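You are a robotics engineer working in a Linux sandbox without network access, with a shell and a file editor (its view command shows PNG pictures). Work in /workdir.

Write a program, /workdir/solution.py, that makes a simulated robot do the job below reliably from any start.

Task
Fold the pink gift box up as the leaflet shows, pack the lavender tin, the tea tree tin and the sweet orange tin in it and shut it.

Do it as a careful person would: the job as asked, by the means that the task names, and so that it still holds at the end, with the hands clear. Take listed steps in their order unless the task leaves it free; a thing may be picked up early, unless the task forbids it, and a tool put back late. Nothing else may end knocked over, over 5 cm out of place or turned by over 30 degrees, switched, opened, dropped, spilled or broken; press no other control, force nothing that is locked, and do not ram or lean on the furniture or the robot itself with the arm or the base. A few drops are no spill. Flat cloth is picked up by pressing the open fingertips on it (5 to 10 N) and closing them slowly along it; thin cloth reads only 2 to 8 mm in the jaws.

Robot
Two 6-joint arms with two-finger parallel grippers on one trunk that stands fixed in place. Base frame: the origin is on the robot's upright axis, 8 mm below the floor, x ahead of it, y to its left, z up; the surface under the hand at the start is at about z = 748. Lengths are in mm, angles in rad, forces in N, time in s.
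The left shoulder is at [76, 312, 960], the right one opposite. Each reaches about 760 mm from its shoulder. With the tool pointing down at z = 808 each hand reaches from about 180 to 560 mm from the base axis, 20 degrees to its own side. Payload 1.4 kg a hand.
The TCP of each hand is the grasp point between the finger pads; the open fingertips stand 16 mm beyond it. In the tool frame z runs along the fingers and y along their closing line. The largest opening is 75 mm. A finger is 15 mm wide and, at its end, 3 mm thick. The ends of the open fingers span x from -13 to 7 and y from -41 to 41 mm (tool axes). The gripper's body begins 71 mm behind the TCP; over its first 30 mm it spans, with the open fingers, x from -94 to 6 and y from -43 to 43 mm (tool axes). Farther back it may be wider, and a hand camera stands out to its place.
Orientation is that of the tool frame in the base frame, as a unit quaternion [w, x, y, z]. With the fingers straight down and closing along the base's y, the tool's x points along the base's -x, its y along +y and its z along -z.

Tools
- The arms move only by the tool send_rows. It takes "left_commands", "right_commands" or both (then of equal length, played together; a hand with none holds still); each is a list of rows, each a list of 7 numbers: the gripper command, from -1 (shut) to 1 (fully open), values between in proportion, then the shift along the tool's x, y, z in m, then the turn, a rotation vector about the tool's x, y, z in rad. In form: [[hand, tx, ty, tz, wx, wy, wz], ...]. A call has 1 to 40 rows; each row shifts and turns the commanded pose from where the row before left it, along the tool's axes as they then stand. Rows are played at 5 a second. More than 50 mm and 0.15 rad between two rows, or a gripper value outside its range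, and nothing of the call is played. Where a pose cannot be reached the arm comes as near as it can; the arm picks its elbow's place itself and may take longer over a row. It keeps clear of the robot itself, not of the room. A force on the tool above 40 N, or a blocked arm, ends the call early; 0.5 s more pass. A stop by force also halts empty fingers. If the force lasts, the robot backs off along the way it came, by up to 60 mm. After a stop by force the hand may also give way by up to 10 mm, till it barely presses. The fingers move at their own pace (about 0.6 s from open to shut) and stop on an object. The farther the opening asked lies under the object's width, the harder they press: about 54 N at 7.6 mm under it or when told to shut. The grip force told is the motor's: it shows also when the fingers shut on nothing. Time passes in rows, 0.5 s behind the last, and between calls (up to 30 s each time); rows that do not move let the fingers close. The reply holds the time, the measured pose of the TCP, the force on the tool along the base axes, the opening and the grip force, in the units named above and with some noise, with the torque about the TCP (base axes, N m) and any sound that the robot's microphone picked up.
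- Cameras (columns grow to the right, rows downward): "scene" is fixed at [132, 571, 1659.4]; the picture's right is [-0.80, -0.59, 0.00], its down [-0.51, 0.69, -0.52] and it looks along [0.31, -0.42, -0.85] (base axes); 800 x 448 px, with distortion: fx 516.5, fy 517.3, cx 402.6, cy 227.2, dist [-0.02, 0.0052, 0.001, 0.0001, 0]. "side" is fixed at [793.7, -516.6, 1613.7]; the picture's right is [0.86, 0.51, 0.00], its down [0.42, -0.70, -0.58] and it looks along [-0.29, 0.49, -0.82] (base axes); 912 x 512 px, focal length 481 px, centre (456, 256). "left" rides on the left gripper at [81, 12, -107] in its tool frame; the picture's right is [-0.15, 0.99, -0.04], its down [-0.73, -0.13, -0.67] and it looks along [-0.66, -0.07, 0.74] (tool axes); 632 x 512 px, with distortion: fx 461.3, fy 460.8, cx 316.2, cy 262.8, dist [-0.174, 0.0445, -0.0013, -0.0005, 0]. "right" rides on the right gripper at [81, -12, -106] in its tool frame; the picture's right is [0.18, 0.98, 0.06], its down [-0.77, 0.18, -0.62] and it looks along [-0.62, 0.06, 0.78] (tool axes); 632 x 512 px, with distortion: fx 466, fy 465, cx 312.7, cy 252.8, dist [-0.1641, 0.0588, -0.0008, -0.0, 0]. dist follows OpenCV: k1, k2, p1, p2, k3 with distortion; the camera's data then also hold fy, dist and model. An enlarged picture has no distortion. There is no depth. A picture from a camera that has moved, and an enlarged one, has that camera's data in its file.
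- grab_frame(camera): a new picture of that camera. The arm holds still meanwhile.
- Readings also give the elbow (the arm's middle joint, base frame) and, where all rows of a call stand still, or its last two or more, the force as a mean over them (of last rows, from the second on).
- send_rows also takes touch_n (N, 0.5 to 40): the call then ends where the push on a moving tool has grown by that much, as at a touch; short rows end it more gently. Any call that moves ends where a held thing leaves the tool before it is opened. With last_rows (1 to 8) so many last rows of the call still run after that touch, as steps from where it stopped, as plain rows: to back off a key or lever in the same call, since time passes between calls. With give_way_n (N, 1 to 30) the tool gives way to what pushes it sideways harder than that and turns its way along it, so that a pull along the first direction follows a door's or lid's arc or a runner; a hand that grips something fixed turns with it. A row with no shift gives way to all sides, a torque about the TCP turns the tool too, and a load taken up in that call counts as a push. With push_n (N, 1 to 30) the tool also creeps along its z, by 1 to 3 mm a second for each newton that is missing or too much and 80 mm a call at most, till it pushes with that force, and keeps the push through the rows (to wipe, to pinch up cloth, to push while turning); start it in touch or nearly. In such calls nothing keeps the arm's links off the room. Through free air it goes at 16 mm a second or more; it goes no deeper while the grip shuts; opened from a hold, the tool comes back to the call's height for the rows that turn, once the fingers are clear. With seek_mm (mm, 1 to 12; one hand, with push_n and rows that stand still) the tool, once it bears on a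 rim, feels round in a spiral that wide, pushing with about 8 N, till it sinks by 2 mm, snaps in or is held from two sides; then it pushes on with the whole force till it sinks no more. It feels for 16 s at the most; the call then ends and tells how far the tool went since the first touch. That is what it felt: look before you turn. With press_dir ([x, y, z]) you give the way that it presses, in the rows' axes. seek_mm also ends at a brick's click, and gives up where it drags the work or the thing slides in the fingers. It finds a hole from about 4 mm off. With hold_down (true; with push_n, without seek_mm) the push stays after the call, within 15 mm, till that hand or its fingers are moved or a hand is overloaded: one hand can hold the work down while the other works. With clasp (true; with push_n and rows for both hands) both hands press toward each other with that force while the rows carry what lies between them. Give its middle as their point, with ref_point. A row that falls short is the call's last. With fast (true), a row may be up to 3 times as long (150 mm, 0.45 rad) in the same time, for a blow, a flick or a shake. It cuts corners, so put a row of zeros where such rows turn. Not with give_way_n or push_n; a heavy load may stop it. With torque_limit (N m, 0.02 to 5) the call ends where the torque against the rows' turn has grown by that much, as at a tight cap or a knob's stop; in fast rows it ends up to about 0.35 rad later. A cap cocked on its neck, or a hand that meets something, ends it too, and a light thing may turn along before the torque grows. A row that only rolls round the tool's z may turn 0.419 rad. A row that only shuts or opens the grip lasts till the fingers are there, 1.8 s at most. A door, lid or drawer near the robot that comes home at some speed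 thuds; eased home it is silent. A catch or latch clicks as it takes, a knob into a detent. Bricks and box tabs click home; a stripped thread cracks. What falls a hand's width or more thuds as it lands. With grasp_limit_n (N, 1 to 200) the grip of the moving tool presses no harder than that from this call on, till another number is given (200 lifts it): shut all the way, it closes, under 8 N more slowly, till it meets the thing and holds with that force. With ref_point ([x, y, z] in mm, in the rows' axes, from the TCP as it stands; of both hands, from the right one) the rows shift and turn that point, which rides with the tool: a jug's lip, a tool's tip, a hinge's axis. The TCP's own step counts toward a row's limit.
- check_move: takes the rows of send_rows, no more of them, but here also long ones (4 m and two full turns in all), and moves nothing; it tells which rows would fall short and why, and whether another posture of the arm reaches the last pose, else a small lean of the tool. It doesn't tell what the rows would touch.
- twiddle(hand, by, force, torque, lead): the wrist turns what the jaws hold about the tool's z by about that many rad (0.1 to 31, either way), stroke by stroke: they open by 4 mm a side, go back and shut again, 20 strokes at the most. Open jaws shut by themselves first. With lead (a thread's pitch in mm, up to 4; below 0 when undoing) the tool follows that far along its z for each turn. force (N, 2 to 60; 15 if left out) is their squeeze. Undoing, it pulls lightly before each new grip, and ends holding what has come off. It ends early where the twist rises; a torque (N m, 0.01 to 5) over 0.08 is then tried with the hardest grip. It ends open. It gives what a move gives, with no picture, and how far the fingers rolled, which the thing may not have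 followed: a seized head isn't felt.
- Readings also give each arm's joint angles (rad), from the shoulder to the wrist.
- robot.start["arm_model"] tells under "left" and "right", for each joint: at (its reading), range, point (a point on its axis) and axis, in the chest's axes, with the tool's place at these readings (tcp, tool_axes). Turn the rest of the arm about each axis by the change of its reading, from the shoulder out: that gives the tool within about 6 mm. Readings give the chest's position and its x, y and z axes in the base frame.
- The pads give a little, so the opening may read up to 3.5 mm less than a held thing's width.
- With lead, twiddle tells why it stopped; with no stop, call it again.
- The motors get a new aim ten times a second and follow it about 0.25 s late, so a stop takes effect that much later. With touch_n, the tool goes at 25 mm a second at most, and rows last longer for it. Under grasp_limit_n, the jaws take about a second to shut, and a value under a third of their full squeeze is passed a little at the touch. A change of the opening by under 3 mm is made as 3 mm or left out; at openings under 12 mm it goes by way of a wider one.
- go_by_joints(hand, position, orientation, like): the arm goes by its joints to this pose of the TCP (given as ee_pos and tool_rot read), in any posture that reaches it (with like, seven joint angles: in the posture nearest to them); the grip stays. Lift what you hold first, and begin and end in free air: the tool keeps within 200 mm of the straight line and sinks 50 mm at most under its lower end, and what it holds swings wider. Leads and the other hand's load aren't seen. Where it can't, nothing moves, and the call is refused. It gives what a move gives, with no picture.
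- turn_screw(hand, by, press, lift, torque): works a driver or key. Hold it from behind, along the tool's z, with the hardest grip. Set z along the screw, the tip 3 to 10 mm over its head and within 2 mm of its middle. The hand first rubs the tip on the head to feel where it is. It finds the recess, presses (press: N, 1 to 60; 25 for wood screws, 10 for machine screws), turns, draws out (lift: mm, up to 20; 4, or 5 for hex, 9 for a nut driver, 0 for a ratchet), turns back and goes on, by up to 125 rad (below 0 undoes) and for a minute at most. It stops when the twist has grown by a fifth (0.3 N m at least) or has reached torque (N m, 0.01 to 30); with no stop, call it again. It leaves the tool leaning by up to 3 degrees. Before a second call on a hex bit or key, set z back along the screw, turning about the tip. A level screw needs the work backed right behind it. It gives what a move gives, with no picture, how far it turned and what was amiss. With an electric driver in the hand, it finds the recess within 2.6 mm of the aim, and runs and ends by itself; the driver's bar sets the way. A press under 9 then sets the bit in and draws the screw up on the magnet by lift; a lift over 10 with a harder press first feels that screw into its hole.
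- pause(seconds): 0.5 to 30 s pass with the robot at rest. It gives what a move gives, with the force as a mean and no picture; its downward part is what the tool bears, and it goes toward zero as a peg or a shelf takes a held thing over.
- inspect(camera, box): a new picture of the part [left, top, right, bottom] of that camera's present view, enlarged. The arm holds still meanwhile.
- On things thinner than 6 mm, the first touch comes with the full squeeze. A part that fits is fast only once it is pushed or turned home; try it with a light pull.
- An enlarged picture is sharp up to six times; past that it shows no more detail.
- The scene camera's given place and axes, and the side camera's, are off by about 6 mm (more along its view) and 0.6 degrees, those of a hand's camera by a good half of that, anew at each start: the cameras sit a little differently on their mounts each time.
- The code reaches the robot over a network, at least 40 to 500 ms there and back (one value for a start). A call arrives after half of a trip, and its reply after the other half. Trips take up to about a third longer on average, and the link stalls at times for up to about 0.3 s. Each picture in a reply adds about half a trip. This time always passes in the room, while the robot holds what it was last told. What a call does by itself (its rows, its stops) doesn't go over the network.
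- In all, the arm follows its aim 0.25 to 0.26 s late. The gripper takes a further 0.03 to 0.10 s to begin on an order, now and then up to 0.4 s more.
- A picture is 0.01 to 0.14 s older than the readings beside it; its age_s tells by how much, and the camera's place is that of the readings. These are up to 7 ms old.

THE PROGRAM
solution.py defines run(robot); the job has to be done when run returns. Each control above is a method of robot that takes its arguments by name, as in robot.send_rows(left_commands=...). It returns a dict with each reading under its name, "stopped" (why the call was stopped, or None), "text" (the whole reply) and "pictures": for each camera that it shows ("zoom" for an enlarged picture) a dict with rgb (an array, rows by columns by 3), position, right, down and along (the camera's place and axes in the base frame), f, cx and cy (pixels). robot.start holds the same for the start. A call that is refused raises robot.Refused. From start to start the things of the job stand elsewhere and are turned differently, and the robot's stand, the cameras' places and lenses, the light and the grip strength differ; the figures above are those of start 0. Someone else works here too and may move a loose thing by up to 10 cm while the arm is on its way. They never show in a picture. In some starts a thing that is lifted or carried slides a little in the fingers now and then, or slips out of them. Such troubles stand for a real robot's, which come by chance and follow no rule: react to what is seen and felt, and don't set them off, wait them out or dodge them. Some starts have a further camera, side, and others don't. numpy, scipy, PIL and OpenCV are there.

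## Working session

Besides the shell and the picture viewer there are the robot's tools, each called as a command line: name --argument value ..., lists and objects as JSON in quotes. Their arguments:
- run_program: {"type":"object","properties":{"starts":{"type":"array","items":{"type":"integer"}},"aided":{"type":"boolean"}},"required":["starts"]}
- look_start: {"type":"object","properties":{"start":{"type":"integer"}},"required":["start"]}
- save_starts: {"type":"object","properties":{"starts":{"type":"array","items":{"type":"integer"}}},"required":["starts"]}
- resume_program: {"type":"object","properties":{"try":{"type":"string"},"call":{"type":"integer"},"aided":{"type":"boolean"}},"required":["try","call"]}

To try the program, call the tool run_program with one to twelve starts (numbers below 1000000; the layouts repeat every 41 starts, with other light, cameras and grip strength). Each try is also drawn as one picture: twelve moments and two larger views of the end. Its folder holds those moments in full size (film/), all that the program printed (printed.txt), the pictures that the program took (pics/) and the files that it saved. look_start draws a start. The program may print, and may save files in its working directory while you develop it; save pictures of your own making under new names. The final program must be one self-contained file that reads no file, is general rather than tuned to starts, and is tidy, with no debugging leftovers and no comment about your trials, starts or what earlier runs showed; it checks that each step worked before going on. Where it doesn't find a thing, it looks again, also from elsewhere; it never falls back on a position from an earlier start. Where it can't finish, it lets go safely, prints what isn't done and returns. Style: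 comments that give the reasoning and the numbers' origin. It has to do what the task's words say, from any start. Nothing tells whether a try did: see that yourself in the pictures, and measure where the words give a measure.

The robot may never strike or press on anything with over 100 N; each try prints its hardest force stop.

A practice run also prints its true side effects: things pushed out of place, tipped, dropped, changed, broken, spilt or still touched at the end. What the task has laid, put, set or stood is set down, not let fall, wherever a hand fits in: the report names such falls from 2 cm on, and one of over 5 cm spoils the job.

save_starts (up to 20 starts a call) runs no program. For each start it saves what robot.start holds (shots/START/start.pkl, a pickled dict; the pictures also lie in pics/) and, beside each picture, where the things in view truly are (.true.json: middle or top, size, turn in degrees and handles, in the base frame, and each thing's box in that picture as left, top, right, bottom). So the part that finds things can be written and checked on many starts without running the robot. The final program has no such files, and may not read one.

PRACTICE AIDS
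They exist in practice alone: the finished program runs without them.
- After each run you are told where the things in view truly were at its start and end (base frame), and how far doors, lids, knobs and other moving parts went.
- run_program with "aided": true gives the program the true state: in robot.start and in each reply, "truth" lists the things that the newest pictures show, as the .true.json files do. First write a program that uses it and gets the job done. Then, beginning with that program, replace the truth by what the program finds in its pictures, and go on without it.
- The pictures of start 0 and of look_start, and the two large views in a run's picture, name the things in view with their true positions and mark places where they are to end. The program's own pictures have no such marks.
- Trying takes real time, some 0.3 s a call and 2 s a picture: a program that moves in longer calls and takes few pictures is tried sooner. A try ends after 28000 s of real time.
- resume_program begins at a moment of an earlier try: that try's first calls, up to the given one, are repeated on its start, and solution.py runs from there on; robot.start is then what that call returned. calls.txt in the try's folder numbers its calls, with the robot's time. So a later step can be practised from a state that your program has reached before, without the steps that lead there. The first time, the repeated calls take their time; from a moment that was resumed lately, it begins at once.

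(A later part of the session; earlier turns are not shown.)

```bash
cd /workdir && cat src/10_kin.py src/20_box.py
```

```text
import contextlib
import itertools
import re

import cv2
import numpy as np

rad = np.radians
X, Y, Z = np.eye(3)


class Failed(Exception):
    """A step did not work out."""


def unit(v):
    v = np.asarray(v, float)
    return v / np.maximum(np.linalg.norm(v, axis=-1, keepdims=True), 1e-9)


def rot(vector):
    """Rotation matrix of a rotation vector."""
    return cv2.Rodrigues(np.asarray(vector, float))[0]


def rotvec(matrix):
    return cv2.Rodrigues(np.ascontiguousarray(matrix, float))[0].ravel()


def about(axis, angle):
    """Rotations about coordinate axis 0, 1 or 2, for an array of angles."""
    angle = np.asarray(angle, float)
    i, j = (axis + 1) % 3, (axis + 2) % 3
    out = np.zeros(angle.shape + (3, 3))
    out[..., axis, axis] = 1
    out[..., i, i] = out[..., j, j] = np.cos(angle)
    out[..., j, i] = np.sin(angle)
    out[..., i, j] = -out[..., j, i]
    return out


def frame(z, x):
    """Tool axes with the fingers along z and the camera's side as near to x as can be."""
    z = unit(z)
    x = unit(x - z * (z @ x))
    return np.c_[x, np.cross(z, x), z]


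def wrap(angle):
    return (angle + np.pi) % (2 * np.pi) - np.pi


# ---------------------------------------------------------------------------
# Kinematics
# ---------------------------------------------------------------------------

MOVING_JOINTS = [0, 1, 3, 4, 5, 6]      # the third of the seven readings is a fixed joint
TIP = np.array([0.0, 0.0, 16.0])        # middle of the shut fingers' flat end, tool frame


class Chain:
    """Closed-form kinematics of one arm, with lengths from robot.start["arm_model"].

    Joint vectors are (azimuth, shoulder, elbow, wrist pitch, wrist swing, roll), with
    the left arm's mirrored signs undone. Everything works on arrays of them.
    """

    def __init__(self, start, hand):
        model = start["arm_model"][hand]
        at, limits, point, axis = (np.array(model[key], float)[MOVING_JOINTS]
                                   for key in ("at", "range", "point", "axis"))
        mirror = np.sign(axis[0, 2])
        self.sign = np.array([mirror, 1, 1, 1, mirror, mirror])
        self.zero = np.array([0, 0, 0, 0, np.pi / 2, 0])
        self.low, self.high = np.sort((limits.T - self.zero) * self.sign, axis=0)
        self.base = np.r_[point[0, :2], point[1, 2]] + start["chest position"]
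        self.shoulder = np.linalg.norm((point[1] - point[0])[:2])
        self.upper, self.fore = np.linalg.norm(np.diff(point[1:4], axis=0), axis=1)
        fore = point[3] - point[2]
        self.crank = np.arctan2(fore @ np.cross(axis[1], Z), fore[2]) - at[1] - at[2]
        self.low[2] = 0.2 - self.crank      # keep clear of the stretched elbow
        wrist = point[4] + axis[4] * ((point[3] - point[4]) @ axis[4])
        self.wrist = np.linalg.norm(wrist - point[3])
        self.tool = np.array(model["tool_axes"]) @ (model["tcp"] - wrist)

    def from_reading(self, angles):
        return (np.array(angles)[MOVING_JOINTS] - self.zero) * self.sign

    def links(self, q):
        """Shoulder, elbow, wrist pitch joint and wrist centre."""
        azimuth = q[..., :1]
        slope = np.cumsum(q[..., 1:4], axis=-1) + [0, self.crank, 0]
        slope = np.concatenate([np.full_like(azimuth, np.pi / 2), slope], axis=-1)
        length = np.array([self.shoulder, self.upper, self.fore, self.wrist])
        out = np.cumsum(length * np.sin(slope), axis=-1)
        up = np.cumsum(length * np.cos(slope), axis=-1)
        return self.base + np.stack([out * np.cos(azimuth), out * np.sin(azimuth), up], axis=-1)

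    def forward(self, q):
        R = (about(2, q[..., 0]) @ about(1, q[..., 1:4].sum(-1))
             @ about(0, q[..., 4]) @ about(2, q[..., 5]))
        return self.links(q)[..., 3, :] + R @ self.tool, R

    def inverse(self, p, R):
        """Joints for TCP poses, and the room (rad) to the nearest limit; below 0: unreachable."""
        w = p - R @ self.tool - self.base
        azimuth = np.arctan2(w[..., 1], w[..., 0])
        M = about(2, -azimuth) @ R
        pitch = np.arctan2(M[..., 0, 2], M[..., 2, 2]) % (2 * np.pi)
        swing = -np.arcsin(np.clip(M[..., 1, 2], -1, 1))
        roll = np.arctan2(M[..., 1, 0], M[..., 1, 1])
        out = np.hypot(w[..., 0], w[..., 1]) - self.shoulder - self.wrist * np.sin(pitch)
        up = w[..., 2] - self.wrist * np.cos(pitch)
        cos = (out ** 2 + up ** 2 - self.upper ** 2 - self.fore ** 2) / (2 * self.upper * self.fore)
        bend = np.arccos(np.clip(cos, -1, 1))
        shoulder = np.arctan2(out, up) - np.arctan2(self.fore * np.sin(bend),
                                                    self.upper + self.fore * np.cos(bend))
        elbow = bend - self.crank
        q = np.stack([azimuth, shoulder, elbow, pitch - shoulder - elbow, swing, roll], axis=-1)
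        return q, np.minimum(q - self.low, self.high - q).min(-1)

    def tip_jacobian(self, q, aside=0.0):
        """How a fingertip, that far along the tool's y, moves (mm) per rad of each joint: 6 x 3."""
        p, R = self.forward(q[..., None, :] + 1e-5 * np.r_[np.zeros((1, 6)), np.eye(6)])
        tips = p + R @ (TIP + aside * Y)
        return (tips[..., 1:, :] - tips[..., :1, :]) / 1e-5


# ---------------------------------------------------------------------------
# The box. Its frame lies in the middle of the floor panel, half way through the card:
# x along the long side, y towards the lid, z up. Sizes are measured from enlarged pictures
# of the flat blank. Panels that come in pairs end in "+" or "-", the sign of their x.
# ---------------------------------------------------------------------------

SKIN = 1.4              # half the card's thickness
CREASE_MOMENT = 1.5     # N mm that each mm of a crease resists with, from pushing on the card
SIDE_X, WALL_Y, EAR_Y = 96.5, 61.6, 58.2
TOP_Y, INNER_Y, LID_Y, FLAP_Y, WING_X = 109.6, 116.4, 109.5, 222.2, 92.2


def mirrored(half):
    return half + [(-x, y) for x, y in half[::-1]]


class Panel:
    """A flat piece of the blank that turns about a crease in its parent."""

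    def __init__(self, parent, crease, outward, outline):
        self.parent = parent
        self.outward = np.r_[outward, 0.0]              # from the crease to the free edge
        self.pivot = self.outward * crease
        self.axis = np.cross(self.outward, Z)           # a positive angle folds it up
        outline = np.array(outline, float)
        if cv2.contourArea(outline.astype(np.float32), True) < 0:
            outline = outline[::-1]
        self.outline = outline                          # counter-clockwise
        rim = [a + share * (b - a) for a, b in zip(outline, np.roll(outline, -1, axis=0))
               for share in np.arange(0, 1, 7 / np.linalg.norm(b - a))]
        low, high = outline.min(0), outline.max(0)
        face = [(x, y) for x in np.arange(low[0], high[0], 16) for y in np.arange(low[1], high[1], 16)
                if cv2.pointPolygonTest(outline.astype(np.float32), (x, y), True) > 5]
        self.points = np.c_[rim + face, np.zeros(len(rim + face))]      # for keeping hands clear
        self.moment = CREASE_MOMENT * np.ptp(outline @ self.axis[:2])


def blank_panels():
    panels = {
        "floor": Panel(None, 0, (1, 0), mirrored([(SIDE_X, -WALL_Y), (SIDE_X, WALL_Y)])),
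        "front": Panel("floor", WALL_Y, (0, -1), mirrored([(98, -WALL_Y), (98, -TOP_Y)])),
        "top": Panel("front", TOP_Y, (0, -1), mirrored([(94, -TOP_Y), (94, -INNER_Y)])),
        "inner": Panel("top", INNER_Y, (0, -1), mirrored(
            [(93.7, -INNER_Y), (91.2, -163), (72, -163), (69, -166), (39, -166), (36, -163)])),
        "back": Panel("floor", WALL_Y, (0, 1), mirrored([(96.9, WALL_Y), (96.9, LID_Y)])),
        "lid": Panel("back", LID_Y, (0, 1), mirrored([(WING_X, LID_Y), (WING_X, FLAP_Y)])),
        "flap": Panel("lid", FLAP_Y, (0, 1), mirrored([(87.6, FLAP_Y), (76, 262.7)])),
    }
    pairs = {
        "side": ("floor", SIDE_X, (1, 0),
                 [(SIDE_X, -EAR_Y), (145, -EAR_Y), (145, EAR_Y), (SIDE_X, EAR_Y)]),
        "front ear": ("side", EAR_Y, (0, -1), [(100.2, -EAR_Y), (143.2, -EAR_Y), (143.2, -98.3),
                                               (133.2, -118.6), (100.2, -118.6)]),
        "back ear": ("side", EAR_Y, (0, 1), [(100.2, EAR_Y), (143.2, EAR_Y), (143.2, 93.4),
                                             (132.5, 114), (100.2, 114)]),
        "wing": ("lid", WING_X, (1, 0), [(WING_X, 216.8), (132.4, 201), (132.4, 160), (125.1, 145),
                                         (117.4, 132.7), (109.1, 123), (99.1, 117), (WING_X, 116)]),
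    }
    for name, (parent, crease, outward, outline) in pairs.items():
        for mark, sign in (("+", 1), ("-", -1)):
            panels[name + mark] = Panel(parent + mark if parent in pairs else parent, crease,
                                        np.multiply(outward, (sign, 1)),
                                        np.multiply(outline, (sign, 1)))
    return panels


PANELS = blank_panels()
NAMES = list(PANELS)
CREASES = NAMES[1:]


def panel_poses(angles):
    """Rotation and shift that take each panel from the flat blank to the folded box."""
    poses = {"floor": (np.eye(3), np.zeros(3))}
    for name in CREASES:
        panel = PANELS[name]
        R, t = poses[panel.parent]
        turn = rot(panel.axis * angles.get(name, 0.0))
        poses[name] = R @ turn, t + R @ (panel.pivot - turn @ panel.pivot)
    return poses


def blank_map():
    """Which panel each square mm of the blank belongs to; the floor's middle is at [300, 300]."""
    numbers = np.full((600, 600), -1, np.int32)
    for number, panel in enumerate(PANELS.values()):
        cv2.fillPoly(numbers, [np.round(panel.outline[:, ::-1] + 300).astype(np.int32)], number)
    return numbers


def panel_at(points, numbers=blank_map()):
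    cells = np.clip(points[..., :2] + 300.5, 0, 599).astype(int)
    return numbers[cells[..., 0], cells[..., 1]]


def blank_edges():
    """Points 4 mm apart along the cut edges and creases: place, outward normal, panel, and if cut."""
    edges = []
    for number, panel in enumerate(PANELS.values()):
        corners = panel.outline @ np.eye(2, 3)
        for a, b in zip(corners, np.roll(corners, -1, axis=0)):
            length, normal = np.linalg.norm(b - a), np.cross(unit(b - a), Z)
            beyond = panel_at((a + b) / 2 + 1.1 * normal)
            if length > 8 and (beyond < 0 or beyond > number):
                edges += [(a + s * unit(b - a), normal, number, beyond < 0)
                          for s in np.linspace(2.5, length - 2.5, int(length / 4))]
    return map(np.array, zip(*edges))


EDGE_POINTS, EDGE_NORMALS, EDGE_OWNERS, EDGE_CUT = blank_edges()


def carried(name):
    """The panel and all that hang on it."""
    return [name] + [child for other in CREASES if PANELS[other].parent == name
                     for child in carried(other)]
```

```bash
cd /workdir && cat src/30_world.py src/35_edges.py
```

```text
# ---------------------------------------------------------------------------
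# What is believed about the world: one Kalman filter over the arms' and cameras' errors,
# the box's place and its creases.
# ---------------------------------------------------------------------------

HANDS = ("left", "right")
TABLE_HEIGHT = 745.0    # a first guess only: the robot stands up to 1 cm higher or lower


class Belief:
    def __init__(self, start):
        self.at, mean, spread = {}, [], []

        def add(key, sigma, value=0.0):
            self.at[key] = np.arange(len(mean), len(mean) + len(sigma))
            mean.extend(np.broadcast_to(value, len(sigma)))
            spread.extend(sigma)

        # The spreads follow the robot's data sheet: the hand is off by 2 to 6 degrees, which
        # the small wrist motors account for, and cameras by 6 mm and 0.6 degrees or half of it.
        for hand in HANDS:
            add((hand, "joints"), rad([0.5, 0.4, 0.4, 2.8, 1.4, 2.5]))
            add((hand, "sag"), [0.004, 0.004], [0.007, 0.004])
            add((hand, "stand"), [11, 3, 2.5, 0.006, 0.007, 0.004], [0, 0, 0, 0, -0.008, 0])
            add((hand, "camera"), [3.5, 3.5, 4.5, 0.006, 0.006, 0.006])
        for camera in ("scene", "side"):
            add((camera, "camera"), [8, 8, 8, 0.011, 0.011, 0.011])
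        add("shake", [0.0] * 6)             # what the model leaves open in one picture
        add("box", [0, 0, 12, 0], [400, 0, TABLE_HEIGHT, 0])    # x, y, z, yaw
        add("creases", [0.0] * len(CREASES))
        self.x = np.array(mean, float)
        self.P = np.diag(np.square(spread))
        self.chains = {hand: Chain(start, hand) for hand in HANDS}
        self.clutter, self.tins = None, {}
        self.outcomes = []      # ways that the last step may have ended: {crease: (degrees, give or take)}

    def reset(self, index, value, sigma):
        self.x[index] = value
        self.P[index, :] = self.P[:, index] = 0
        self.P[index, index] = np.square(sigma)

    def snapshot(self):
        return self.x.copy(), self.P.copy()

    def restore(self, snapshot):
        self.x, self.P = (part.copy() for part in snapshot)

    def loosen(self, index, sigma):
        self.P[index, index] += np.square(sigma)

    def crease(self, name):
        return self.at["creases"][CREASES.index(name)]

    def angles(self, x=None):
        return dict(zip(CREASES, (self.x if x is None else x)[self.at["creases"]]))

    def spreads(self):
        return dict(zip(CREASES, np.sqrt(np.diag(self.P)[self.at["creases"]])))

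    def expect(self, name, angle, degrees):
        """A crease should now stand at this angle, give or take so many degrees."""
        self.reset(self.crease(name), angle, rad(degrees))

    def doubt(self, names, degrees):
        self.loosen([self.crease(name) for name in names], rad(degrees))

    def folded(self):
        """The creases that are no longer flat."""
        return [name for name, angle in self.angles().items() if abs(angle) > rad(6)]

    def place(self):
        """The box's x, y and yaw."""
        return self.x[self.at["box"][[0, 1, 3]]]

    def put(self, place):
        self.x[self.at["box"][[0, 1, 3]]] = place

    def box_pose(self, x=None):
        box = (self.x if x is None else x)[self.at["box"]]
        return box[:3], about(2, box[3])

    def table(self):
        return self.x[self.at["box"][2]] - SKIN

    def panel_pose(self, name, angles=None):
        """From the flat blank to the base frame, with some creases at other angles if given."""
        origin, turn = self.box_pose()
        R, t = panel_poses({**self.angles(), **(angles or {})})[name]
        return turn @ R, turn @ t + origin

    def on_panel(self, name, points, angles=None):
        R, t = self.panel_pose(name, angles)
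        return np.asarray(points, float) @ R.T + t

    def card(self, names=NAMES, angles=None):
        poses, (origin, turn) = panel_poses({**self.angles(), **(angles or {})}), self.box_pose()
        return origin + np.concatenate([PANELS[name].points @ poses[name][0].T + poses[name][1]
                                        for name in names]) @ turn.T

    def joint_error(self, hand, q, x):
        """True less read joint angles: fixed offsets, and the wrist's sag under the hand."""
        pitch = q[..., 1:4].sum(-1)
        error = np.zeros_like(q) + x[self.at[hand, "joints"]]
        error[..., 3:5] += x[self.at[hand, "sag"]] * np.stack(
            [np.sin(pitch) * np.cos(q[..., 4]), np.cos(pitch) * np.sin(q[..., 4])], axis=-1)
        return error

    def stand(self, hand, x):
        """Rotation and shift of the whole arm, turning about the middle of the work area."""
        stand, middle = x[self.at[hand, "stand"]], np.array([400.0, -100.0, 850.0])
        turn = rot(stand[3:])
        return turn, stand[:3] + middle - turn @ middle

    def tool_pose(self, hand, q, x=None):
        """Where the TCP truly is at these joint readings."""
        x = self.x if x is None else x
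        p, R = self.chains[hand].forward(q + self.joint_error(hand, q, x))
        turn, shift = self.stand(hand, x)
        return p @ turn.T + shift, turn @ R

    def joints_for(self, hand, tip, R):
        """Joint readings that truly put the fingertip there, and their room to the limits."""
        turn, shift = self.stand(hand, self.x)
        chain = self.chains[hand]
        q, _ = chain.inverse((tip - R @ TIP - shift) @ turn, turn.T @ R)
        q = q - self.joint_error(hand, q, self.x)
        return q, np.minimum(q - chain.low, chain.high - q).min(-1)

    def jacobian(self, function, x, index):
        base = function(x)
        columns = []
        for i in index:
            moved = x.copy()
            moved[i] += 1e-5
            columns.append((function(moved) - base) / 1e-5)
        return np.array(columns).T

    def update(self, index, J, residual, sigma):
        """Kalman update with measurements J @ (change of x[index]) = residual."""
        weighted = J / np.square(np.broadcast_to(sigma, len(J)))[:, None]
        information = J.T @ weighted
        gain = self.P[:, index] @ np.linalg.inv(
            np.eye(len(index)) + information @ self.P[np.ix_(index, index)])
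        self.x = self.x + gain @ (weighted.T @ residual)
        self.P = self.P - gain @ information @ self.P[index, :]
        self.P = (self.P + self.P.T) / 2

    def nudged(self, distance):
        """The box may have been shifted by about this much, and turned to match."""
        self.loosen(self.at["box"], [distance, distance, 0, distance / 130])

    def touched(self, hand, q, height):
        """At these joint readings the fingertip was felt to be that high over the table."""
        def above(x):
            p, R = self.tool_pose(hand, q, x)
            return (p + R @ TIP)[2:] - x[self.at["box"][2]] + SKIN

        index = np.r_[self.arm_index(hand), self.at["box"]]
        self.update(index, self.jacobian(above, self.x, index), height - above(self.x), 1.2)

    def arm_index(self, hand):
        return np.concatenate([self.at[hand, part] for part in ("joints", "sag", "stand")])


class View:
    """A picture with its camera, placed by the belief rather than by the readings."""

    def __init__(self, belief, camera, picture, arm=None):
        self.belief, self.camera, self.rgb = belief, camera, picture["rgb"]
        self.smooth = cv2.GaussianBlur(self.rgb.astype(np.float32), (0, 0), 0.8)
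        self.pink = pinkness(self.smooth)
        black = (self.smooth.max(2) < 70) & (np.ptp(self.smooth, axis=2) < 20)      # the grippers
        self.hidden = cv2.dilate(cv2.erode(black.astype(np.uint8), np.ones((9, 9))), np.ones((19, 19)))
        self.focal = np.array([picture["f"], picture.get("fy", picture["f"])])
        self.centre = np.array([picture["cx"], picture["cy"]]) - 0.5    # as array indices
        self.dist = np.array(picture.get("dist", [0] * 5), float)
        self.position = np.array(picture["position"], float)
        self.axes = np.array([picture[key] for key in ("right", "down", "along")], float).T
        self.index = np.r_[belief.at[camera, "camera"], belief.at["shake"]]
        self.q = None
        if arm is not None:                 # a hand camera is kept in the tool's frame
            self.q = arm.q + arm.slack()
            self.position, self.axes = arm.mount
            self.index = np.r_[self.index, belief.arm_index(camera)]

    def mount(self, x):
        error = x[self.belief.at[self.camera, "camera"]]
        return self.position + error[:3], rot(error[3:]) @ self.axes

    def pose(self, x=None):
        x = self.belief.x if x is None else x
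        position, axes = self.mount(x)
        if self.q is not None:
            p, R = self.belief.tool_pose(self.camera, self.q, x)
            position, axes = p + R @ position, R @ axes
        shake = x[self.belief.at["shake"]]
        return position + shake[:3], rot(shake[3:]) @ axes

    def pixels(self, points, pose=None):
        """Pixels of points; those behind or far beside the lens get absurd ones."""
        position, axes = pose or self.pose()
        local = (points - position) @ axes
        u, v = np.moveaxis(np.clip(local[..., :2] / np.maximum(local[..., 2:], 1), -9, 9), -1, 0)
        k1, k2, p1, p2, k3 = self.dist
        r2 = np.minimum(u * u + v * v, 1.8)
        gain = 1 + r2 * (k1 + r2 * (k2 + r2 * k3))
        return self.centre + self.focal * np.stack(
            [u * gain + 2 * p1 * u * v + p2 * (r2 + 2 * u * u),
             v * gain + p1 * (r2 + 2 * v * v) + 2 * p2 * u * v], axis=-1)

    def inside(self, pixels, border=3):
        size = np.array(self.rgb.shape[1::-1])
        return ((pixels > border) & (pixels < size - 1 - border)).all(-1)

    def shows(self, pixels, border=3):
        """Whether these pixels show the room, and not the robot itself."""
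        column, row = np.moveaxis(np.clip(pixels, 0, np.array(self.rgb.shape[1::-1]) - 1).astype(int), -1, 0)
        return self.inside(pixels, border) & (self.hidden[row, column] == 0)

    def hide(self, centres, radii):
        position, axes = self.pose()
        for pixel, radius, depth in zip(self.pixels(centres), radii, (centres - position) @ axes[:, 2]):
            if depth > 100:
                cv2.circle(self.hidden, tuple(map(int, pixel)), int(self.focal[0] * radius / depth), 1, -1)

    def from_above(self, image, cell, height=0.0):
        """An image of this view laid onto a level plane over the table, and where it is valid."""
        places = table_grid(cell, self.belief.table() + height)
        pixels, position = self.pixels(places), self.pose()[0]
        steep = unit(position - places)[..., 2] > 0.45
        return sample(image, pixels), self.shows(pixels) & steep


CORNER, EXTENT = np.array([100, -800]), np.array([800, 1450])      # the part of the room in reach


def table_grid(cell, z):
    x, y = np.meshgrid(*[np.arange(low, low + size, cell) for low, size in zip(CORNER, EXTENT)], indexing="ij")
    return np.stack([x, y, np.full(x.shape, z)], axis=-1)


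def sample(image, pixels):
    pixels = pixels.astype(np.float32)
    return cv2.remap(image, pixels[..., 0], pixels[..., 1], cv2.INTER_LINEAR,
                     borderMode=cv2.BORDER_REPLICATE)


def pinkness(rgb):
    """Blue and red against green, for the light there is: about 0.3 more on the card than on wood or grey."""
    return rgb @ np.float32([0.6, -1.6, 1]) / (0.7 * cv2.blur(rgb.max(2), (41, 41)) + 12)


class Sketch:
    """Where pink should end in a view of the box.

    It ends at the box's silhouette, and on both sides of a cut edge, which is black and white.
    Each edge point therefore comes twice: with pink to its one side, and to its other.
    """

    def __init__(self, view, x):
        self.pose, (origin, turn) = view.pose(x), view.belief.box_pose(x)
        R, t = map(np.array, zip(*panel_poses(view.belief.angles(x)).values()))
        self.R, self.t = turn @ R, t @ turn.T + origin
        R = self.R[EDGE_OWNERS]
        self.points = np.einsum("nij,nj->ni", R, EDGE_POINTS) + self.t[EDGE_OWNERS]
        normals, faces = np.einsum("nij,nj->ni", R, EDGE_NORMALS), R[:, :, 2]
        rays, along = self.points - self.pose[0], np.cross(normals, faces)
        self.aside = unit(np.cross(rays, along))
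        # Half the width of a cut face that is turned to the camera; below 0, that of pink card.
        self.strip = -SKIN * np.where(
            EDGE_CUT, np.abs(np.sum(faces * self.aside, 1)) * np.sign(np.sum(rays * normals, 1)), 0.6)
        inward = np.r_[self.aside, -self.aside]
        ends = np.r_[self.points, self.points] + np.tile(self.strip, 2)[:, None] * inward
        self.lines = view.pixels(ends + [0 * ends, -inward, np.r_[along, along]], self.pose)

    def depth(self, points):
        """How far behind each point its ray meets the card; infinite if it does not."""
        rays = points - self.pose[0]
        start, way = (self.pose[0] - self.t)[:, None] @ self.R, unit(rays) @ self.R
        length = -start[..., 2] / (way[..., 2] + 1e-12)
        hit = panel_at(start + length[..., None] * way) == np.arange(len(NAMES))[:, None]
        return np.where(hit, length, np.inf).min(0) - np.linalg.norm(rays, axis=1)

    def seen(self, names):
        """Which of these panels' edges no card hides."""
        far, near = np.isfinite([[self.depth(self.points + step * side * self.aside) for side in (1, -1)]
                                 for step in (3.8, 0.8)])
        return (far & (~(far | near)[::-1] | (self.strip > 0.7)) & (self.depth(self.points) > -0.5)
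                & np.isin(NAMES, names)[EDGE_OWNERS]).ravel()


def normals_of(pixels, outside, along):
    """Unit steps across edges in a picture, from inside to outside."""
    across = unit(along - pixels) @ [[0, 1], [-1, 0]]
    return across * np.where(np.sum(across * (outside - pixels), 1) < 0, -1, 1)[:, None]


def best_match(A, offsets, finest, tries, rng):
    """Pick for each edge point one of its candidate offsets so that all agree with A @ z.

    z has a unit normal prior. The search anneals from several draws of that prior and returns
    the chosen offsets with their weights (near 1: agrees, near 0: hidden or mismatched).
    """
    U, S, _ = np.linalg.svd(A, full_matrices=False)
    A = (U * S)[:, S > 0.3]
    rows, best = np.arange(len(A)), None
    reach = np.linalg.norm(A, axis=1)
    for attempt in range(tries):
        z = rng.normal(size=A.shape[1]) * (attempt > 0)
        for share in np.r_[np.geomspace(0.8, 0.02, 11), 0, 0]:
            scale = finest + share * reach
            chosen = offsets[rows, np.abs(offsets - (A @ z)[:, None]).argmin(1)]
            weight = 1 / (1 + ((chosen - A @ z) / (2 * scale)) ** 2) ** 2
            weighted = A * (weight / scale ** 2)[:, None]
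            z = np.linalg.solve(weighted.T @ A + np.eye(len(z)), weighted.T @ chosen)
        score = weight.sum() - z @ z / 2
        if best is None or score > best[0]:
            best = score, chosen, weight
    return best[1:]


def align(view, index, outline, contrast, noise, least):
    """Update the belief so that a model's edges lie on the picture's.

    outline(x) gives the edges' pixels at the state x, the pixels of points a little outside
    them, of points a little along them, and which of them can be seen. contrast(grid)
    scores the places on a line across each edge. Returns each edge point's agreement; with
    less than `least` of it in all, the belief stays as it was.
    """
    belief = view.belief
    index = index[np.diag(belief.P)[index] > 1e-12]
    values, vectors = np.linalg.eigh(belief.P[np.ix_(index, index)])
    root = vectors * np.sqrt(np.maximum(values, 0))
    rng = np.random.default_rng(0)
    before, x = (belief.x, belief.P), belief.x
    for stage in range(3):
        pixels, outside, along, seen = outline(x)
        across = normals_of(pixels, outside, along)
        seen = seen() & view.inside(pixels, -30 if stage == 0 else 3)
        agreement = np.zeros(len(pixels))
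        if seen.sum() < least:
            break
        J = belief.jacobian(lambda x: np.sum(outline(x)[0] * across, 1)[seen], x, index)
        reach = int(min(70, 5 + 3 * np.linalg.norm(J @ root, axis=1).max()) if stage == 0 else 12 / stage)
        steps = np.arange(-reach - 4, reach + 4.1, 0.5)
        grid = pixels[seen, None] + across[seen, None] * steps[:, None]
        score = contrast(grid) * view.inside(grid)
        left, middle, right = score[:, :-2], score[:, 1:-1], score[:, 2:]
        peak = (middle > left) & (middle >= right) & (middle > 1)
        place = steps[1:-1] + 0.25 * (right - left) / np.maximum(2 * middle - left - right, 1e-6)
        strongest = np.argsort(-middle * peak, axis=1)[:, :4]
        offsets = np.take_along_axis(np.where(peak, place, 1e3), strongest, 1)
        belief.x, belief.P = before
        chosen, agreement[seen] = best_match(J @ root, offsets + (J @ (x - belief.x)[index])[:, None],
                                             0.4 + 0.3 * noise, 12 if stage == 0 else 1, rng)
        belief.update(index, J, chosen, noise / np.sqrt(agreement[seen] + 1e-12))
        x = belief.x
    view.matched = pixels[seen], agreement[seen]  # DEV
    if agreement.sum() < least:
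        belief.x, belief.P = before
        agreement[:] = 0
    return agreement


def fall(image, grid):
    """How much the image drops from inside to outside at each place of the grid's rows."""
    profile = cv2.GaussianBlur(sample(image, grid), (13, 1), 2.2)
    drop = np.zeros_like(profile)
    drop[:, 3:-3] = profile[:, :-6] - profile[:, 6:]
    return drop


# One finger's outline as its camera sees it (tool frame, y from the pad outward).
FINGER_OUTLINE = np.array([[7, 23.9, -50], [7, 7.9, -11.5], [7, 3.15, 16], [7, 0.4, 16],
                           [-6.8, 0.4, 16], [-39, 0.4, -31]])


def fit_fingers(view, opening):
    """Correct a hand camera's place by where the black fingers show in its picture."""
    points, along = [], []
    for a, b, count in zip(FINGER_OUTLINE, FINGER_OUTLINE[1:], (6, 8, 3, 5, 8)):
        points += list(a + np.linspace(0, 1, count + 4)[2:-2, None] * (b - a))
        along += [unit(b - a)] * count
    points = np.array(points) + [0, opening / 2, 0]
    points, along = np.r_[points, points * [1, -1, 1]], np.r_[along, np.multiply(along, [-1, 1, -1])]

    def outline(x):
        pixels, ahead = view.pixels(np.array([points, points + along]), view.mount(x))
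        return pixels, pixels + (ahead - pixels) @ [[0, 1], [-1, 0]], ahead, lambda: True

    dark = -view.smooth.max(2)
    return align(view, view.belief.at[view.camera, "camera"], outline,
                 lambda grid: fall(dark, grid) / 25, 1.2, 0.6 * len(points)).any()


def fit_box(view, names=NAMES):
    """Correct the belief by these panels' edges; returns how many edge points agree."""
    belief = view.belief

    def outline(x):
        sketch = Sketch(view, x)
        return *sketch.lines, lambda: sketch.seen(names) & view.shows(sketch.lines[0], -30)

    noise = 1.0 if max(belief.angles().values()) < 0.1 else 3.0    # px; folded edges are less true
    belief.reset(belief.at["shake"], 0, [0.4] * 3 + [0.0012] * 3)
    agreement = align(view, np.r_[view.index, belief.at["box"], belief.at["creases"]], outline,
                      lambda grid: fall(view.pink, grid) / 0.06 * view.shows(grid), noise, 25)
    belief.reset(belief.at["shake"], 0, 0)
    return agreement.sum()


def edges_found(view, x, names=NAMES):
    """For each edge point that the view should show at the state x, whether it does: 0 to 1."""
    sketch = Sketch(view, x)
    lines = sketch.lines[:, sketch.seen(names) & view.shows(sketch.lines[0])]
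    if not lines.size:
        return np.zeros(0)
    pink = sample(view.pink, lines[0, :, None] + normals_of(*lines)[:, None] * np.arange(-3, 4)[:, None])
    return np.clip((pink[:, :3] - pink[:, 4:]).max(1) / 0.08 - 0.5, 0, 1)


def evidence(views, x, names=NAMES):
    """Edges that show speak for the state x, and those that are missing against it."""
    return sum(np.sum(edges_found(view, x, names) - 0.35) for view in views)


LOOSE = rad(4.5)
FOUND = 0.6             # the box is where it is believed to be if this share of its edges shows


def fit_folds(views):
    """Correct the belief where some creases are too uncertain for their edges to be simply matched.

    Those are searched one by one, from the floor outward. Returns the share of edges found.
    """
    belief = views[0].belief
    expected, spread = belief.angles(), belief.spreads()
    loose = [name for name in CREASES if spread[name] > LOOSE]

    def firm(skipped):
        return [name for name in NAMES if not any(name in carried(other) for other in skipped)]

    for view in views:
        fit_box(view, firm(loose))
    x, sure = belief.x.copy(), {}
    for turn, name in enumerate(loose * 2):
        angles = expected[name] + np.arange(-3 * spread[name], 3 * spread[name], rad(2))
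        angles = angles[(angles < rad(172)) & (angles > rad(-80 if "ear" in name else -4))]
        scores = -((angles - expected[name]) / spread[name]) ** 2 / 2
        for number, x[belief.crease(name)] in enumerate(angles):
            scores[number] += evidence(views, x, firm(loose[turn + 1:]))
        best = x[belief.crease(name)] = angles[scores.argmax()]
        sure[name] = np.abs(angles[scores > scores.max() - 4] - best).max() < rad(12)
    for name in loose:
        belief.reset(belief.crease(name), x[belief.crease(name)], rad(4) if sure[name] else spread[name])
    names = firm([name for name in loose if not sure[name]])
    for view in views if loose else ():
        fit_box(view, names)
    found = np.concatenate([edges_found(view, belief.x, names) for view in views])
    return found.sum() / (len(found) + 10)


def recognise(views):
    """Fit each outcome that the last step may have had and keep the best, if that shows well enough."""
    belief, fits = views[0].belief, []
    before = belief.snapshot()
    for outcome in belief.outcomes or [{}]:
        for name, (angle, spread) in outcome.items():
            belief.expect(name, rad(angle), spread)
        if fit_folds(views) > FOUND:
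            fits.append((evidence(views, belief.x), belief.snapshot()))
        belief.restore(before)
    if fits:
        D("evidence", [round(fit[0]) for fit in fits])  # DEV
        belief.restore(max(fits, key=lambda fit: fit[0])[1])
        belief.outcomes = []
    return bool(fits)
```

```bash
cd /workdir && cat src/37_table.py src/40_arm.py
```

```text
# ---------------------------------------------------------------------------
# What else is on the table
# ---------------------------------------------------------------------------

TIN_RADIUS, TIN_HEIGHT, TRAY_FLOOR = 25.0, 17.0, 5.0
# The ring on each label, by what it takes from the white's red, green and blue.
TIN_RINGS = {"lavender tin": (0.5, 0.85, 0.2), "tea tree tin": (0.7, 0.35, 0.6),
             "sweet orange tin": (0.1, 0.45, 0.9)}


def find_tins(view):
    """The tins that a picture shows, by name: the middle of each one's lid."""
    cell, height = 2, TRAY_FLOOR + TIN_HEIGHT
    pale = np.log(view.smooth.min(2) + 15) - 0.88 * np.log(view.smooth.max(2) + 15)      # alike in light and shade
    radius = cell * np.hypot(*np.mgrid[-15:16, -15:16])
    kernel = np.interp(radius, [15, 19, 22, 26, 29, 30], [0.6, -2, 2.4, -0.5, -0.5, 0])
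    image, valid = view.from_above(pale, cell, height)
    rough = cv2.filter2D(image, -1, kernel - (radius < 30) * kernel.sum() / (radius < 30).sum()) * valid
    peaks = np.argwhere((rough == cv2.dilate(rough, np.ones((15, 15)))) & (rough > 0))
    # A label is white at 14.3 and at 22.2 mm from its middle, and has its ring between.
    circles = np.multiply.outer([14.3, 17.8, 18.8, 19.8, 22.2], about(2, np.arange(24) * np.pi / 12) @ X)
    level = np.array(list(itertools.product(range(-5, 6), range(-5, 6), [0])))
    found = []
    for peak in peaks[np.argsort(-rough[tuple(peaks.T)])[:12]]:
        middle = np.r_[CORNER + cell * peak, view.belief.table() + height]
        ray = middle - view.pose()[0]
        deeper = np.outer(np.arange(-10, 11), ray / np.sum(ray ** 2) * 170)     # near by, its size tells
        for shifts in (level, deeper, 0.3 * level, 0.4 * deeper, 0.1 * level):
            pixels = view.pixels((middle + shifts)[:, None] + circles.reshape(-1, 3))
            inner, *ring, outer = np.split(sample(pale, pixels) * view.shows(pixels), len(circles), axis=1)
            ring = np.mean(ring, axis=0)
            best = (inner + outer - 2 * ring).sum(1).argmax()
            middle = middle + shifts[best]
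        share = np.mean((inner - ring > 0.08)[best] & (outer - ring > 0.03)[best])
        white, colour, _ = np.median(sample(view.smooth, pixels[best].reshape(len(circles), -1, 2)), axis=1)[::2]
        taken = 1 - colour / np.maximum(white, 1)
        if share > 0.7 and np.ptp(taken) > 0.06:
            name = max(TIN_RINGS, key=lambda name: np.corrcoef(taken, TIN_RINGS[name])[0, 1])
            found.append((share, name, middle))
    return {name: middle for _, name, middle in sorted(found, key=lambda entry: entry[0])}


def surface(rgb):
    """Red and blue against green, which shadows leave as they are, and roughness."""
    log = np.log(rgb + 12.0)
    grey = log.mean(2)
    return np.dstack([log[..., ::2] - log[..., 1:2],
                      cv2.blur(np.abs(grey - cv2.GaussianBlur(grey, (0, 0), 2.5)), (9, 9))])


class Clutter:
    """A map of all that does not look like the table around the flat blank, and the table's edge."""

    CELL = 5
    LOW, TALL = 26.0, 80.0      # the tins on their tray, and a basket

    def __init__(self, views, tins):
        self.belief = views[0].belief
        origin, turn = self.belief.box_pose()
        places = table_grid(self.CELL, self.belief.table())
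        away = self.distances(panel_at((places - origin) @ turn) >= 0)
        seen, bare = np.zeros((2,) + away.shape)
        for camera in {view.camera for view in views}:
            maps = [view.from_above(surface(view.smooth), self.CELL) for view in views if view.camera == camera]
            wood = np.median(np.concatenate([image[valid & (away > 8) & (away < 40)] for image, valid in maps]), 0)
            for image, valid in maps:
                seen += valid & (away > 12)
                bare += (valid & (away > 12) & (np.linalg.norm((image - wood)[..., :2], axis=2) < 0.09)
                         & (image[..., 2] < 0.008 + 1.5 * wood[2]))
        share = bare / np.maximum(seen, 1)
        near = (seen > 0) & (np.abs(places[..., 1] - origin[1]) < 450)
        self.inward, self.edge = self.near_edge(places[near], share[near], origin)
        taken = (share < 0.3) & (away > 12) & (places @ self.inward > self.edge + 40)
        taken = cv2.morphologyEx(taken.astype(np.uint8), cv2.MORPH_OPEN, np.ones((5, 5))) > 0
        tray = np.min([np.linalg.norm(places - tin, axis=2) for tin in tins], axis=0) < 115
        self.tray, self.tall = self.distances(taken & tray), self.distances(taken & ~tray)

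    def distances(self, mask):
        outside, inside = (cv2.distanceTransform(m.astype(np.uint8), cv2.DIST_L2, 5) for m in (~mask, mask))
        return self.CELL * np.minimum(outside - inside, 200)

    def near_edge(self, places, share, origin):
        """The straight line, between robot and box, before which the table's look ends most sharply."""
        lines = []
        for inward in about(2, rad(np.arange(-35, 36))) @ X:
            before = ((origin - places) @ inward / self.CELL).astype(int)
            count, total = (np.bincount(before[before >= 0], weights[before >= 0], 80)
                            for weights in (np.ones_like(share), share))
            profile = (total + 1) / (count + 3)
            lines += [(profile[i - 8:i].mean() - 1.5 * profile[i:i + 2].mean() - 0.5 * profile[i:i + 8].mean(),
                       inward, origin @ inward - self.CELL * i) for i in range(12, 70)]
        return max(lines, key=lambda line: line[0])[1:]

    def gap(self, points, tray=True):
        """Distance of points from the clutter. Tall things may be 15 mm wider at their top."""
        cells = np.clip(((points[..., :2] - CORNER) / self.CELL + 0.5).astype(int), 0, np.array(self.tall.shape) - 1)
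        cells, height = (cells[..., 0], cells[..., 1]), points[..., 2] - self.belief.table()
        gap = np.maximum(self.tall[cells] - np.minimum(height / 4, 15), height - self.TALL)
        return np.minimum(gap, np.maximum(self.tray[cells], height - self.LOW)) if tray else gap


# ---------------------------------------------------------------------------
# Moving the arms
# ---------------------------------------------------------------------------

STIFFNESS = np.array([80, 80, 80, 10, 10, 10]) * 1e3    # N mm per rad, from pressing on the table
STICTION = np.array([4, 14, 9, 8, 9, 7]) * 1e-3         # rad that each joint trails its command
FLEX = 0.085            # the gears give by this share of what the motors do, unseen by the readings
MOST_LAG = 178.0        # mm; a tool that lags its command by about 200 counts as blocked
FULL_OPENING = 75.0


def quaternion(R):
    vector = rotvec(R)
    angle = np.linalg.norm(vector)
    return [float(v) for v in np.r_[np.cos(angle / 2), np.sin(angle / 2) * unit(vector)]]


class Arm:
    """One arm: its readings, the pose last commanded, and paths turned into rows."""

    def __init__(self, belief, hand, start):
        self.belief, self.hand, self.chain = belief, hand, belief.chains[hand]
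        self.read(start)
        self.command = self.q.copy()        # joints of the commanded pose
        self.goal = self.q.copy()           # joints that this command is meant to give
        self.heading = np.zeros(6)          # which way each joint last moved, -1 to 1
        self.droop = np.zeros(6)            # what each joint has been found to fall short by
        self.force = np.zeros(3)            # what the fingertip is told to press with
        self.bearing = 0.0                  # where between the fingers, along the tool's y
        self.grip = FULL_OPENING
        self.adrift = True                  # the robot's commanded pose may differ from ours
        picture = start["pictures"][hand]
        p, R = self.chain.forward(self.q)
        axes = np.array([picture[key] for key in ("right", "down", "along")]).T
        self.mount = R.T @ (picture["position"] - p), R.T @ axes

    def read(self, reply):
        q = self.chain.from_reading(reply[self.hand + "_joint angles"])
        # The angles are rounded to 1 mrad, the position more finely: let it correct them.
        J = self.chain.tip_jacobian(q)
        miss = reply[self.hand + "_ee_pos"] - self.chain.forward(q)[0]
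        self.q = q + J @ np.linalg.solve(J.T @ J + 1e4 * np.eye(3), miss)
        self.opening = reply[self.hand + "_opening"]
        self.squeeze = reply[self.hand + "_grasp_force"]
        self.felt = np.array(reply[self.hand + "_force"], float)

    def give(self, q, force):
        """How far the motors lag their command while the fingertip presses with that force."""
        J = self.chain.tip_jacobian(q, self.bearing)
        return (J @ np.asarray(force, float)[..., None])[..., 0] / STIFFNESS

    def slack(self):
        """True less read angles from the load, and from 0.15 degrees of play in the first gear."""
        return self.heading * [-0.0026, 0, 0, 0, 0, 0] - FLEX * self.give(self.q, self.force)

    def pose(self, q=None):
        """True fingertip and tool axes, by default as now read."""
        p, R = self.belief.tool_pose(self.hand, self.q + self.slack() if q is None else q)
        return p + R @ TIP, R

    def loaded(self, q, force):
        """The command under which the fingertip, held at joints q, presses with that force."""
        give = (1 + FLEX) * self.give(q, force)
        lag = np.linalg.norm(self.chain.forward(q + give)[0] - self.chain.forward(q)[0], axis=-1, keepdims=True)
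        return q + give * MOST_LAG / np.maximum(lag, MOST_LAG)

    def joints(self, tips, axes):
        return self.belief.joints_for(self.hand, np.asarray(tips, float), np.asarray(axes))

    def rest(self):
        """Joint angles that fold the arm away to its own side, with the hand high up."""
        return np.array([0.35 * np.sign(self.chain.base[1]), 0.0, 1.75, 1.25, 0.0, 0.0])

    def line(self, poses, step=15.0):
        """Joint goals, one a row, along straight lines through these (fingertip, axes) poses."""
        tips, axes = [], []
        tip, R = self.pose(self.goal)
        for next_tip, next_R in poses:
            turn = rotvec(next_R @ R.T)
            count = int(np.ceil(max(np.linalg.norm(next_tip - tip), 170 * np.linalg.norm(turn), 0.1) / step))
            for share in np.arange(1, count + 1) / count:
                tips.append(tip + share * (next_tip - tip))
                axes.append(rot(share * turn) @ R)
            tip, R = next_tip, next_R
        goals, room = self.joints(tips, axes)
        if room.min() < -0.02:
            raise Failed(f"the {self.hand} hand cannot reach along its way")
        return goals

    def swing(self, goal):
        """Joint goals straight to the given one, eased at both ends."""
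        coarse = self.chain.forward(np.linspace(self.goal, goal, 9))
        length = max(np.linalg.norm(np.diff(coarse[0], axis=0), axis=1).sum() / 26,
                     sum(np.linalg.norm(rotvec(b @ a.T)) for a, b in zip(coarse[1], coarse[1][1:])) / 0.085)
        share = np.linspace(0, 1, int(length) + 3)[1:, None]
        return self.goal + share ** 2 * (3 - 2 * share) * (goal - self.goal)

    def rows(self, goal, force, grip):
        """Rows that lead the soft joints to the goal, ahead by their friction and load."""
        self.heading = np.clip(self.heading + (goal - self.goal) / 0.003, -1, 1)
        self.goal, self.force, self.grip = goal, force, float(np.clip(grip, 0, FULL_OPENING))
        command = self.loaded(goal, force) + STICTION * self.heading + self.droop
        return self.rows_to(np.clip(command, self.chain.low + 0.03, self.chain.high - 0.03))

    def steps(self, goals, forces=None, grips=None):
        """(joint goal, fingertip force, opening) for each row; the last two stay if not given."""
        return list(zip(goals, np.broadcast_to(self.force if forces is None else forces, (len(goals), 3)),
                        np.broadcast_to(self.grip if grips is None else grips, len(goals))))

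    def relax(self):
        """After a stop the robot counts its rows from about where the arm has got to."""
        self.command, self.goal, self.force = self.q.copy(), self.q.copy(), np.zeros(3)
        self.adrift = True

    def rows_to(self, command):
        (p, next_p), (R, next_R) = self.chain.forward(np.array([self.command, command]))
        shift, turn = R.T @ (next_p - p), rotvec(R.T @ next_R)
        if np.linalg.norm(shift) > 48 or np.linalg.norm(turn) > 0.145:      # a row's limits
            return self.rows_to((self.command + command) / 2) + self.rows_to(command)
        self.command = command
        return [[2 * self.grip / FULL_OPENING - 1, *map(float, shift / 1000), *map(float, turn)]]


class Rig:
    """Both arms and the cameras, with the belief that they feed."""

    def __init__(self, robot):
        self.robot = robot
        self.belief = Belief(robot.start)
        self.arms = {hand: Arm(self.belief, hand, robot.start) for hand in HANDS}
        self.left, self.right = self.arms["left"], self.arms["right"]
        self.clicked = False                # the microphone has heard the front's tabs go home
        self.set_down = set()               # the tins that were still in the fingers where they were let go

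    def other(self, arm):
        return self.left if arm is self.right else self.right

    def take(self, reply):
        for arm in self.arms.values():
            arm.read(reply)
            if reply["stopped"]:
                arm.relax()
        self.clicked |= bool(re.search("heard:.*click", reply["text"]))

    def wait(self, seconds):
        reply = self.robot.pause(seconds=seconds)
        self.take(reply)
        if reply["stopped"]:
            raise Failed(reply["stopped"])

    def play(self, steps, slips=10, **options):
        """Run the steps of one arm, or equally many of both at once."""
        done, count = 0, min(map(len, steps.values()))
        while done < count:
            before = {arm: dict(vars(arm)) for arm in steps}
            rows, reached = {arm.hand + "_commands": [] for arm in steps}, []
            while done < count and len(reached) < 33:   # a step may take several of the 40 rows
                parts = [arm.rows(*steps[arm][done]) for arm in steps]
                done += 1
                reached += [done] * max(map(len, parts))
                for own, part in zip(rows.values(), parts):
                    own += part + [part[-1][:1] + [0.0] * 6] * (len(reached) - len(own) - len(part))
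            # A row that falls short would shift all later ones, so none may.
            verdict = self.robot.check_move(**rows)["text"]
            if "would fall short" in verdict:
                for arm, state in before.items():
                    vars(arm).update(state)
                raise Failed(verdict)
            reply = self.robot.send_rows(**rows, **options)
            self.take(reply)
            if reply["stopped"] or "out of reach" in reply["text"]:
                for arm in steps:
                    arm.relax()
                # Card that comes off one finger in the course of a fold ends a call too.
                slip = re.search(r"stopped in row (\d+).*left the tool", reply["text"])
                if not (slip and slips):
                    raise Failed(reply["stopped"] or "an arm fell short")
                done = min(reached[min(int(slip[1]), len(reached)) - 1], count - 1)
                slips -= 1

    def anchor(self, arm):
        """Rows are relative, so tell the robot outright which pose they are to count from."""
        p, R = arm.chain.forward(arm.q)
        with contextlib.suppress(self.robot.Refused):       # too close to the other arm just now
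            reply = self.robot.go_by_joints(hand=arm.hand, position=[float(v) for v in p], orientation=quaternion(R))
            arm.relax()
            self.take(reply)
            arm.adrift = False

    def move(self, arm, goals, forces=None, grips=None, **options):
        self.play({arm: arm.steps(goals, forces, grips)}, **options)

    def travel(self, arm, goals):
        """A move that ends in free air, where any miss tells how the joints droop."""
        self.move(arm, goals, np.zeros(3))
        if np.linalg.norm(arm.pose()[0] - arm.pose(arm.goal)[0]) > 14:
            raise Failed(f"the {arm.hand} hand has met something")
        arm.droop = arm.droop + 0.3 * np.clip(arm.goal - arm.q, -0.008, 0.008)

    def view(self, camera, box=None):
        """A new picture, or an enlarged part of one, with the arms blanked out."""
        if box is None:
            picture = self.robot.grab_frame(camera=camera)["pictures"][camera]
        else:
            picture = self.robot.inspect(camera=camera, box=box)["pictures"]["zoom"]
        view = View(self.belief, camera, picture, self.arms.get(camera))
        for arm in self.arms.values():
            if arm.hand != camera:
                view.hide(balls(arm.chain, arm.q, arm.opening), RADII)
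        return view
```

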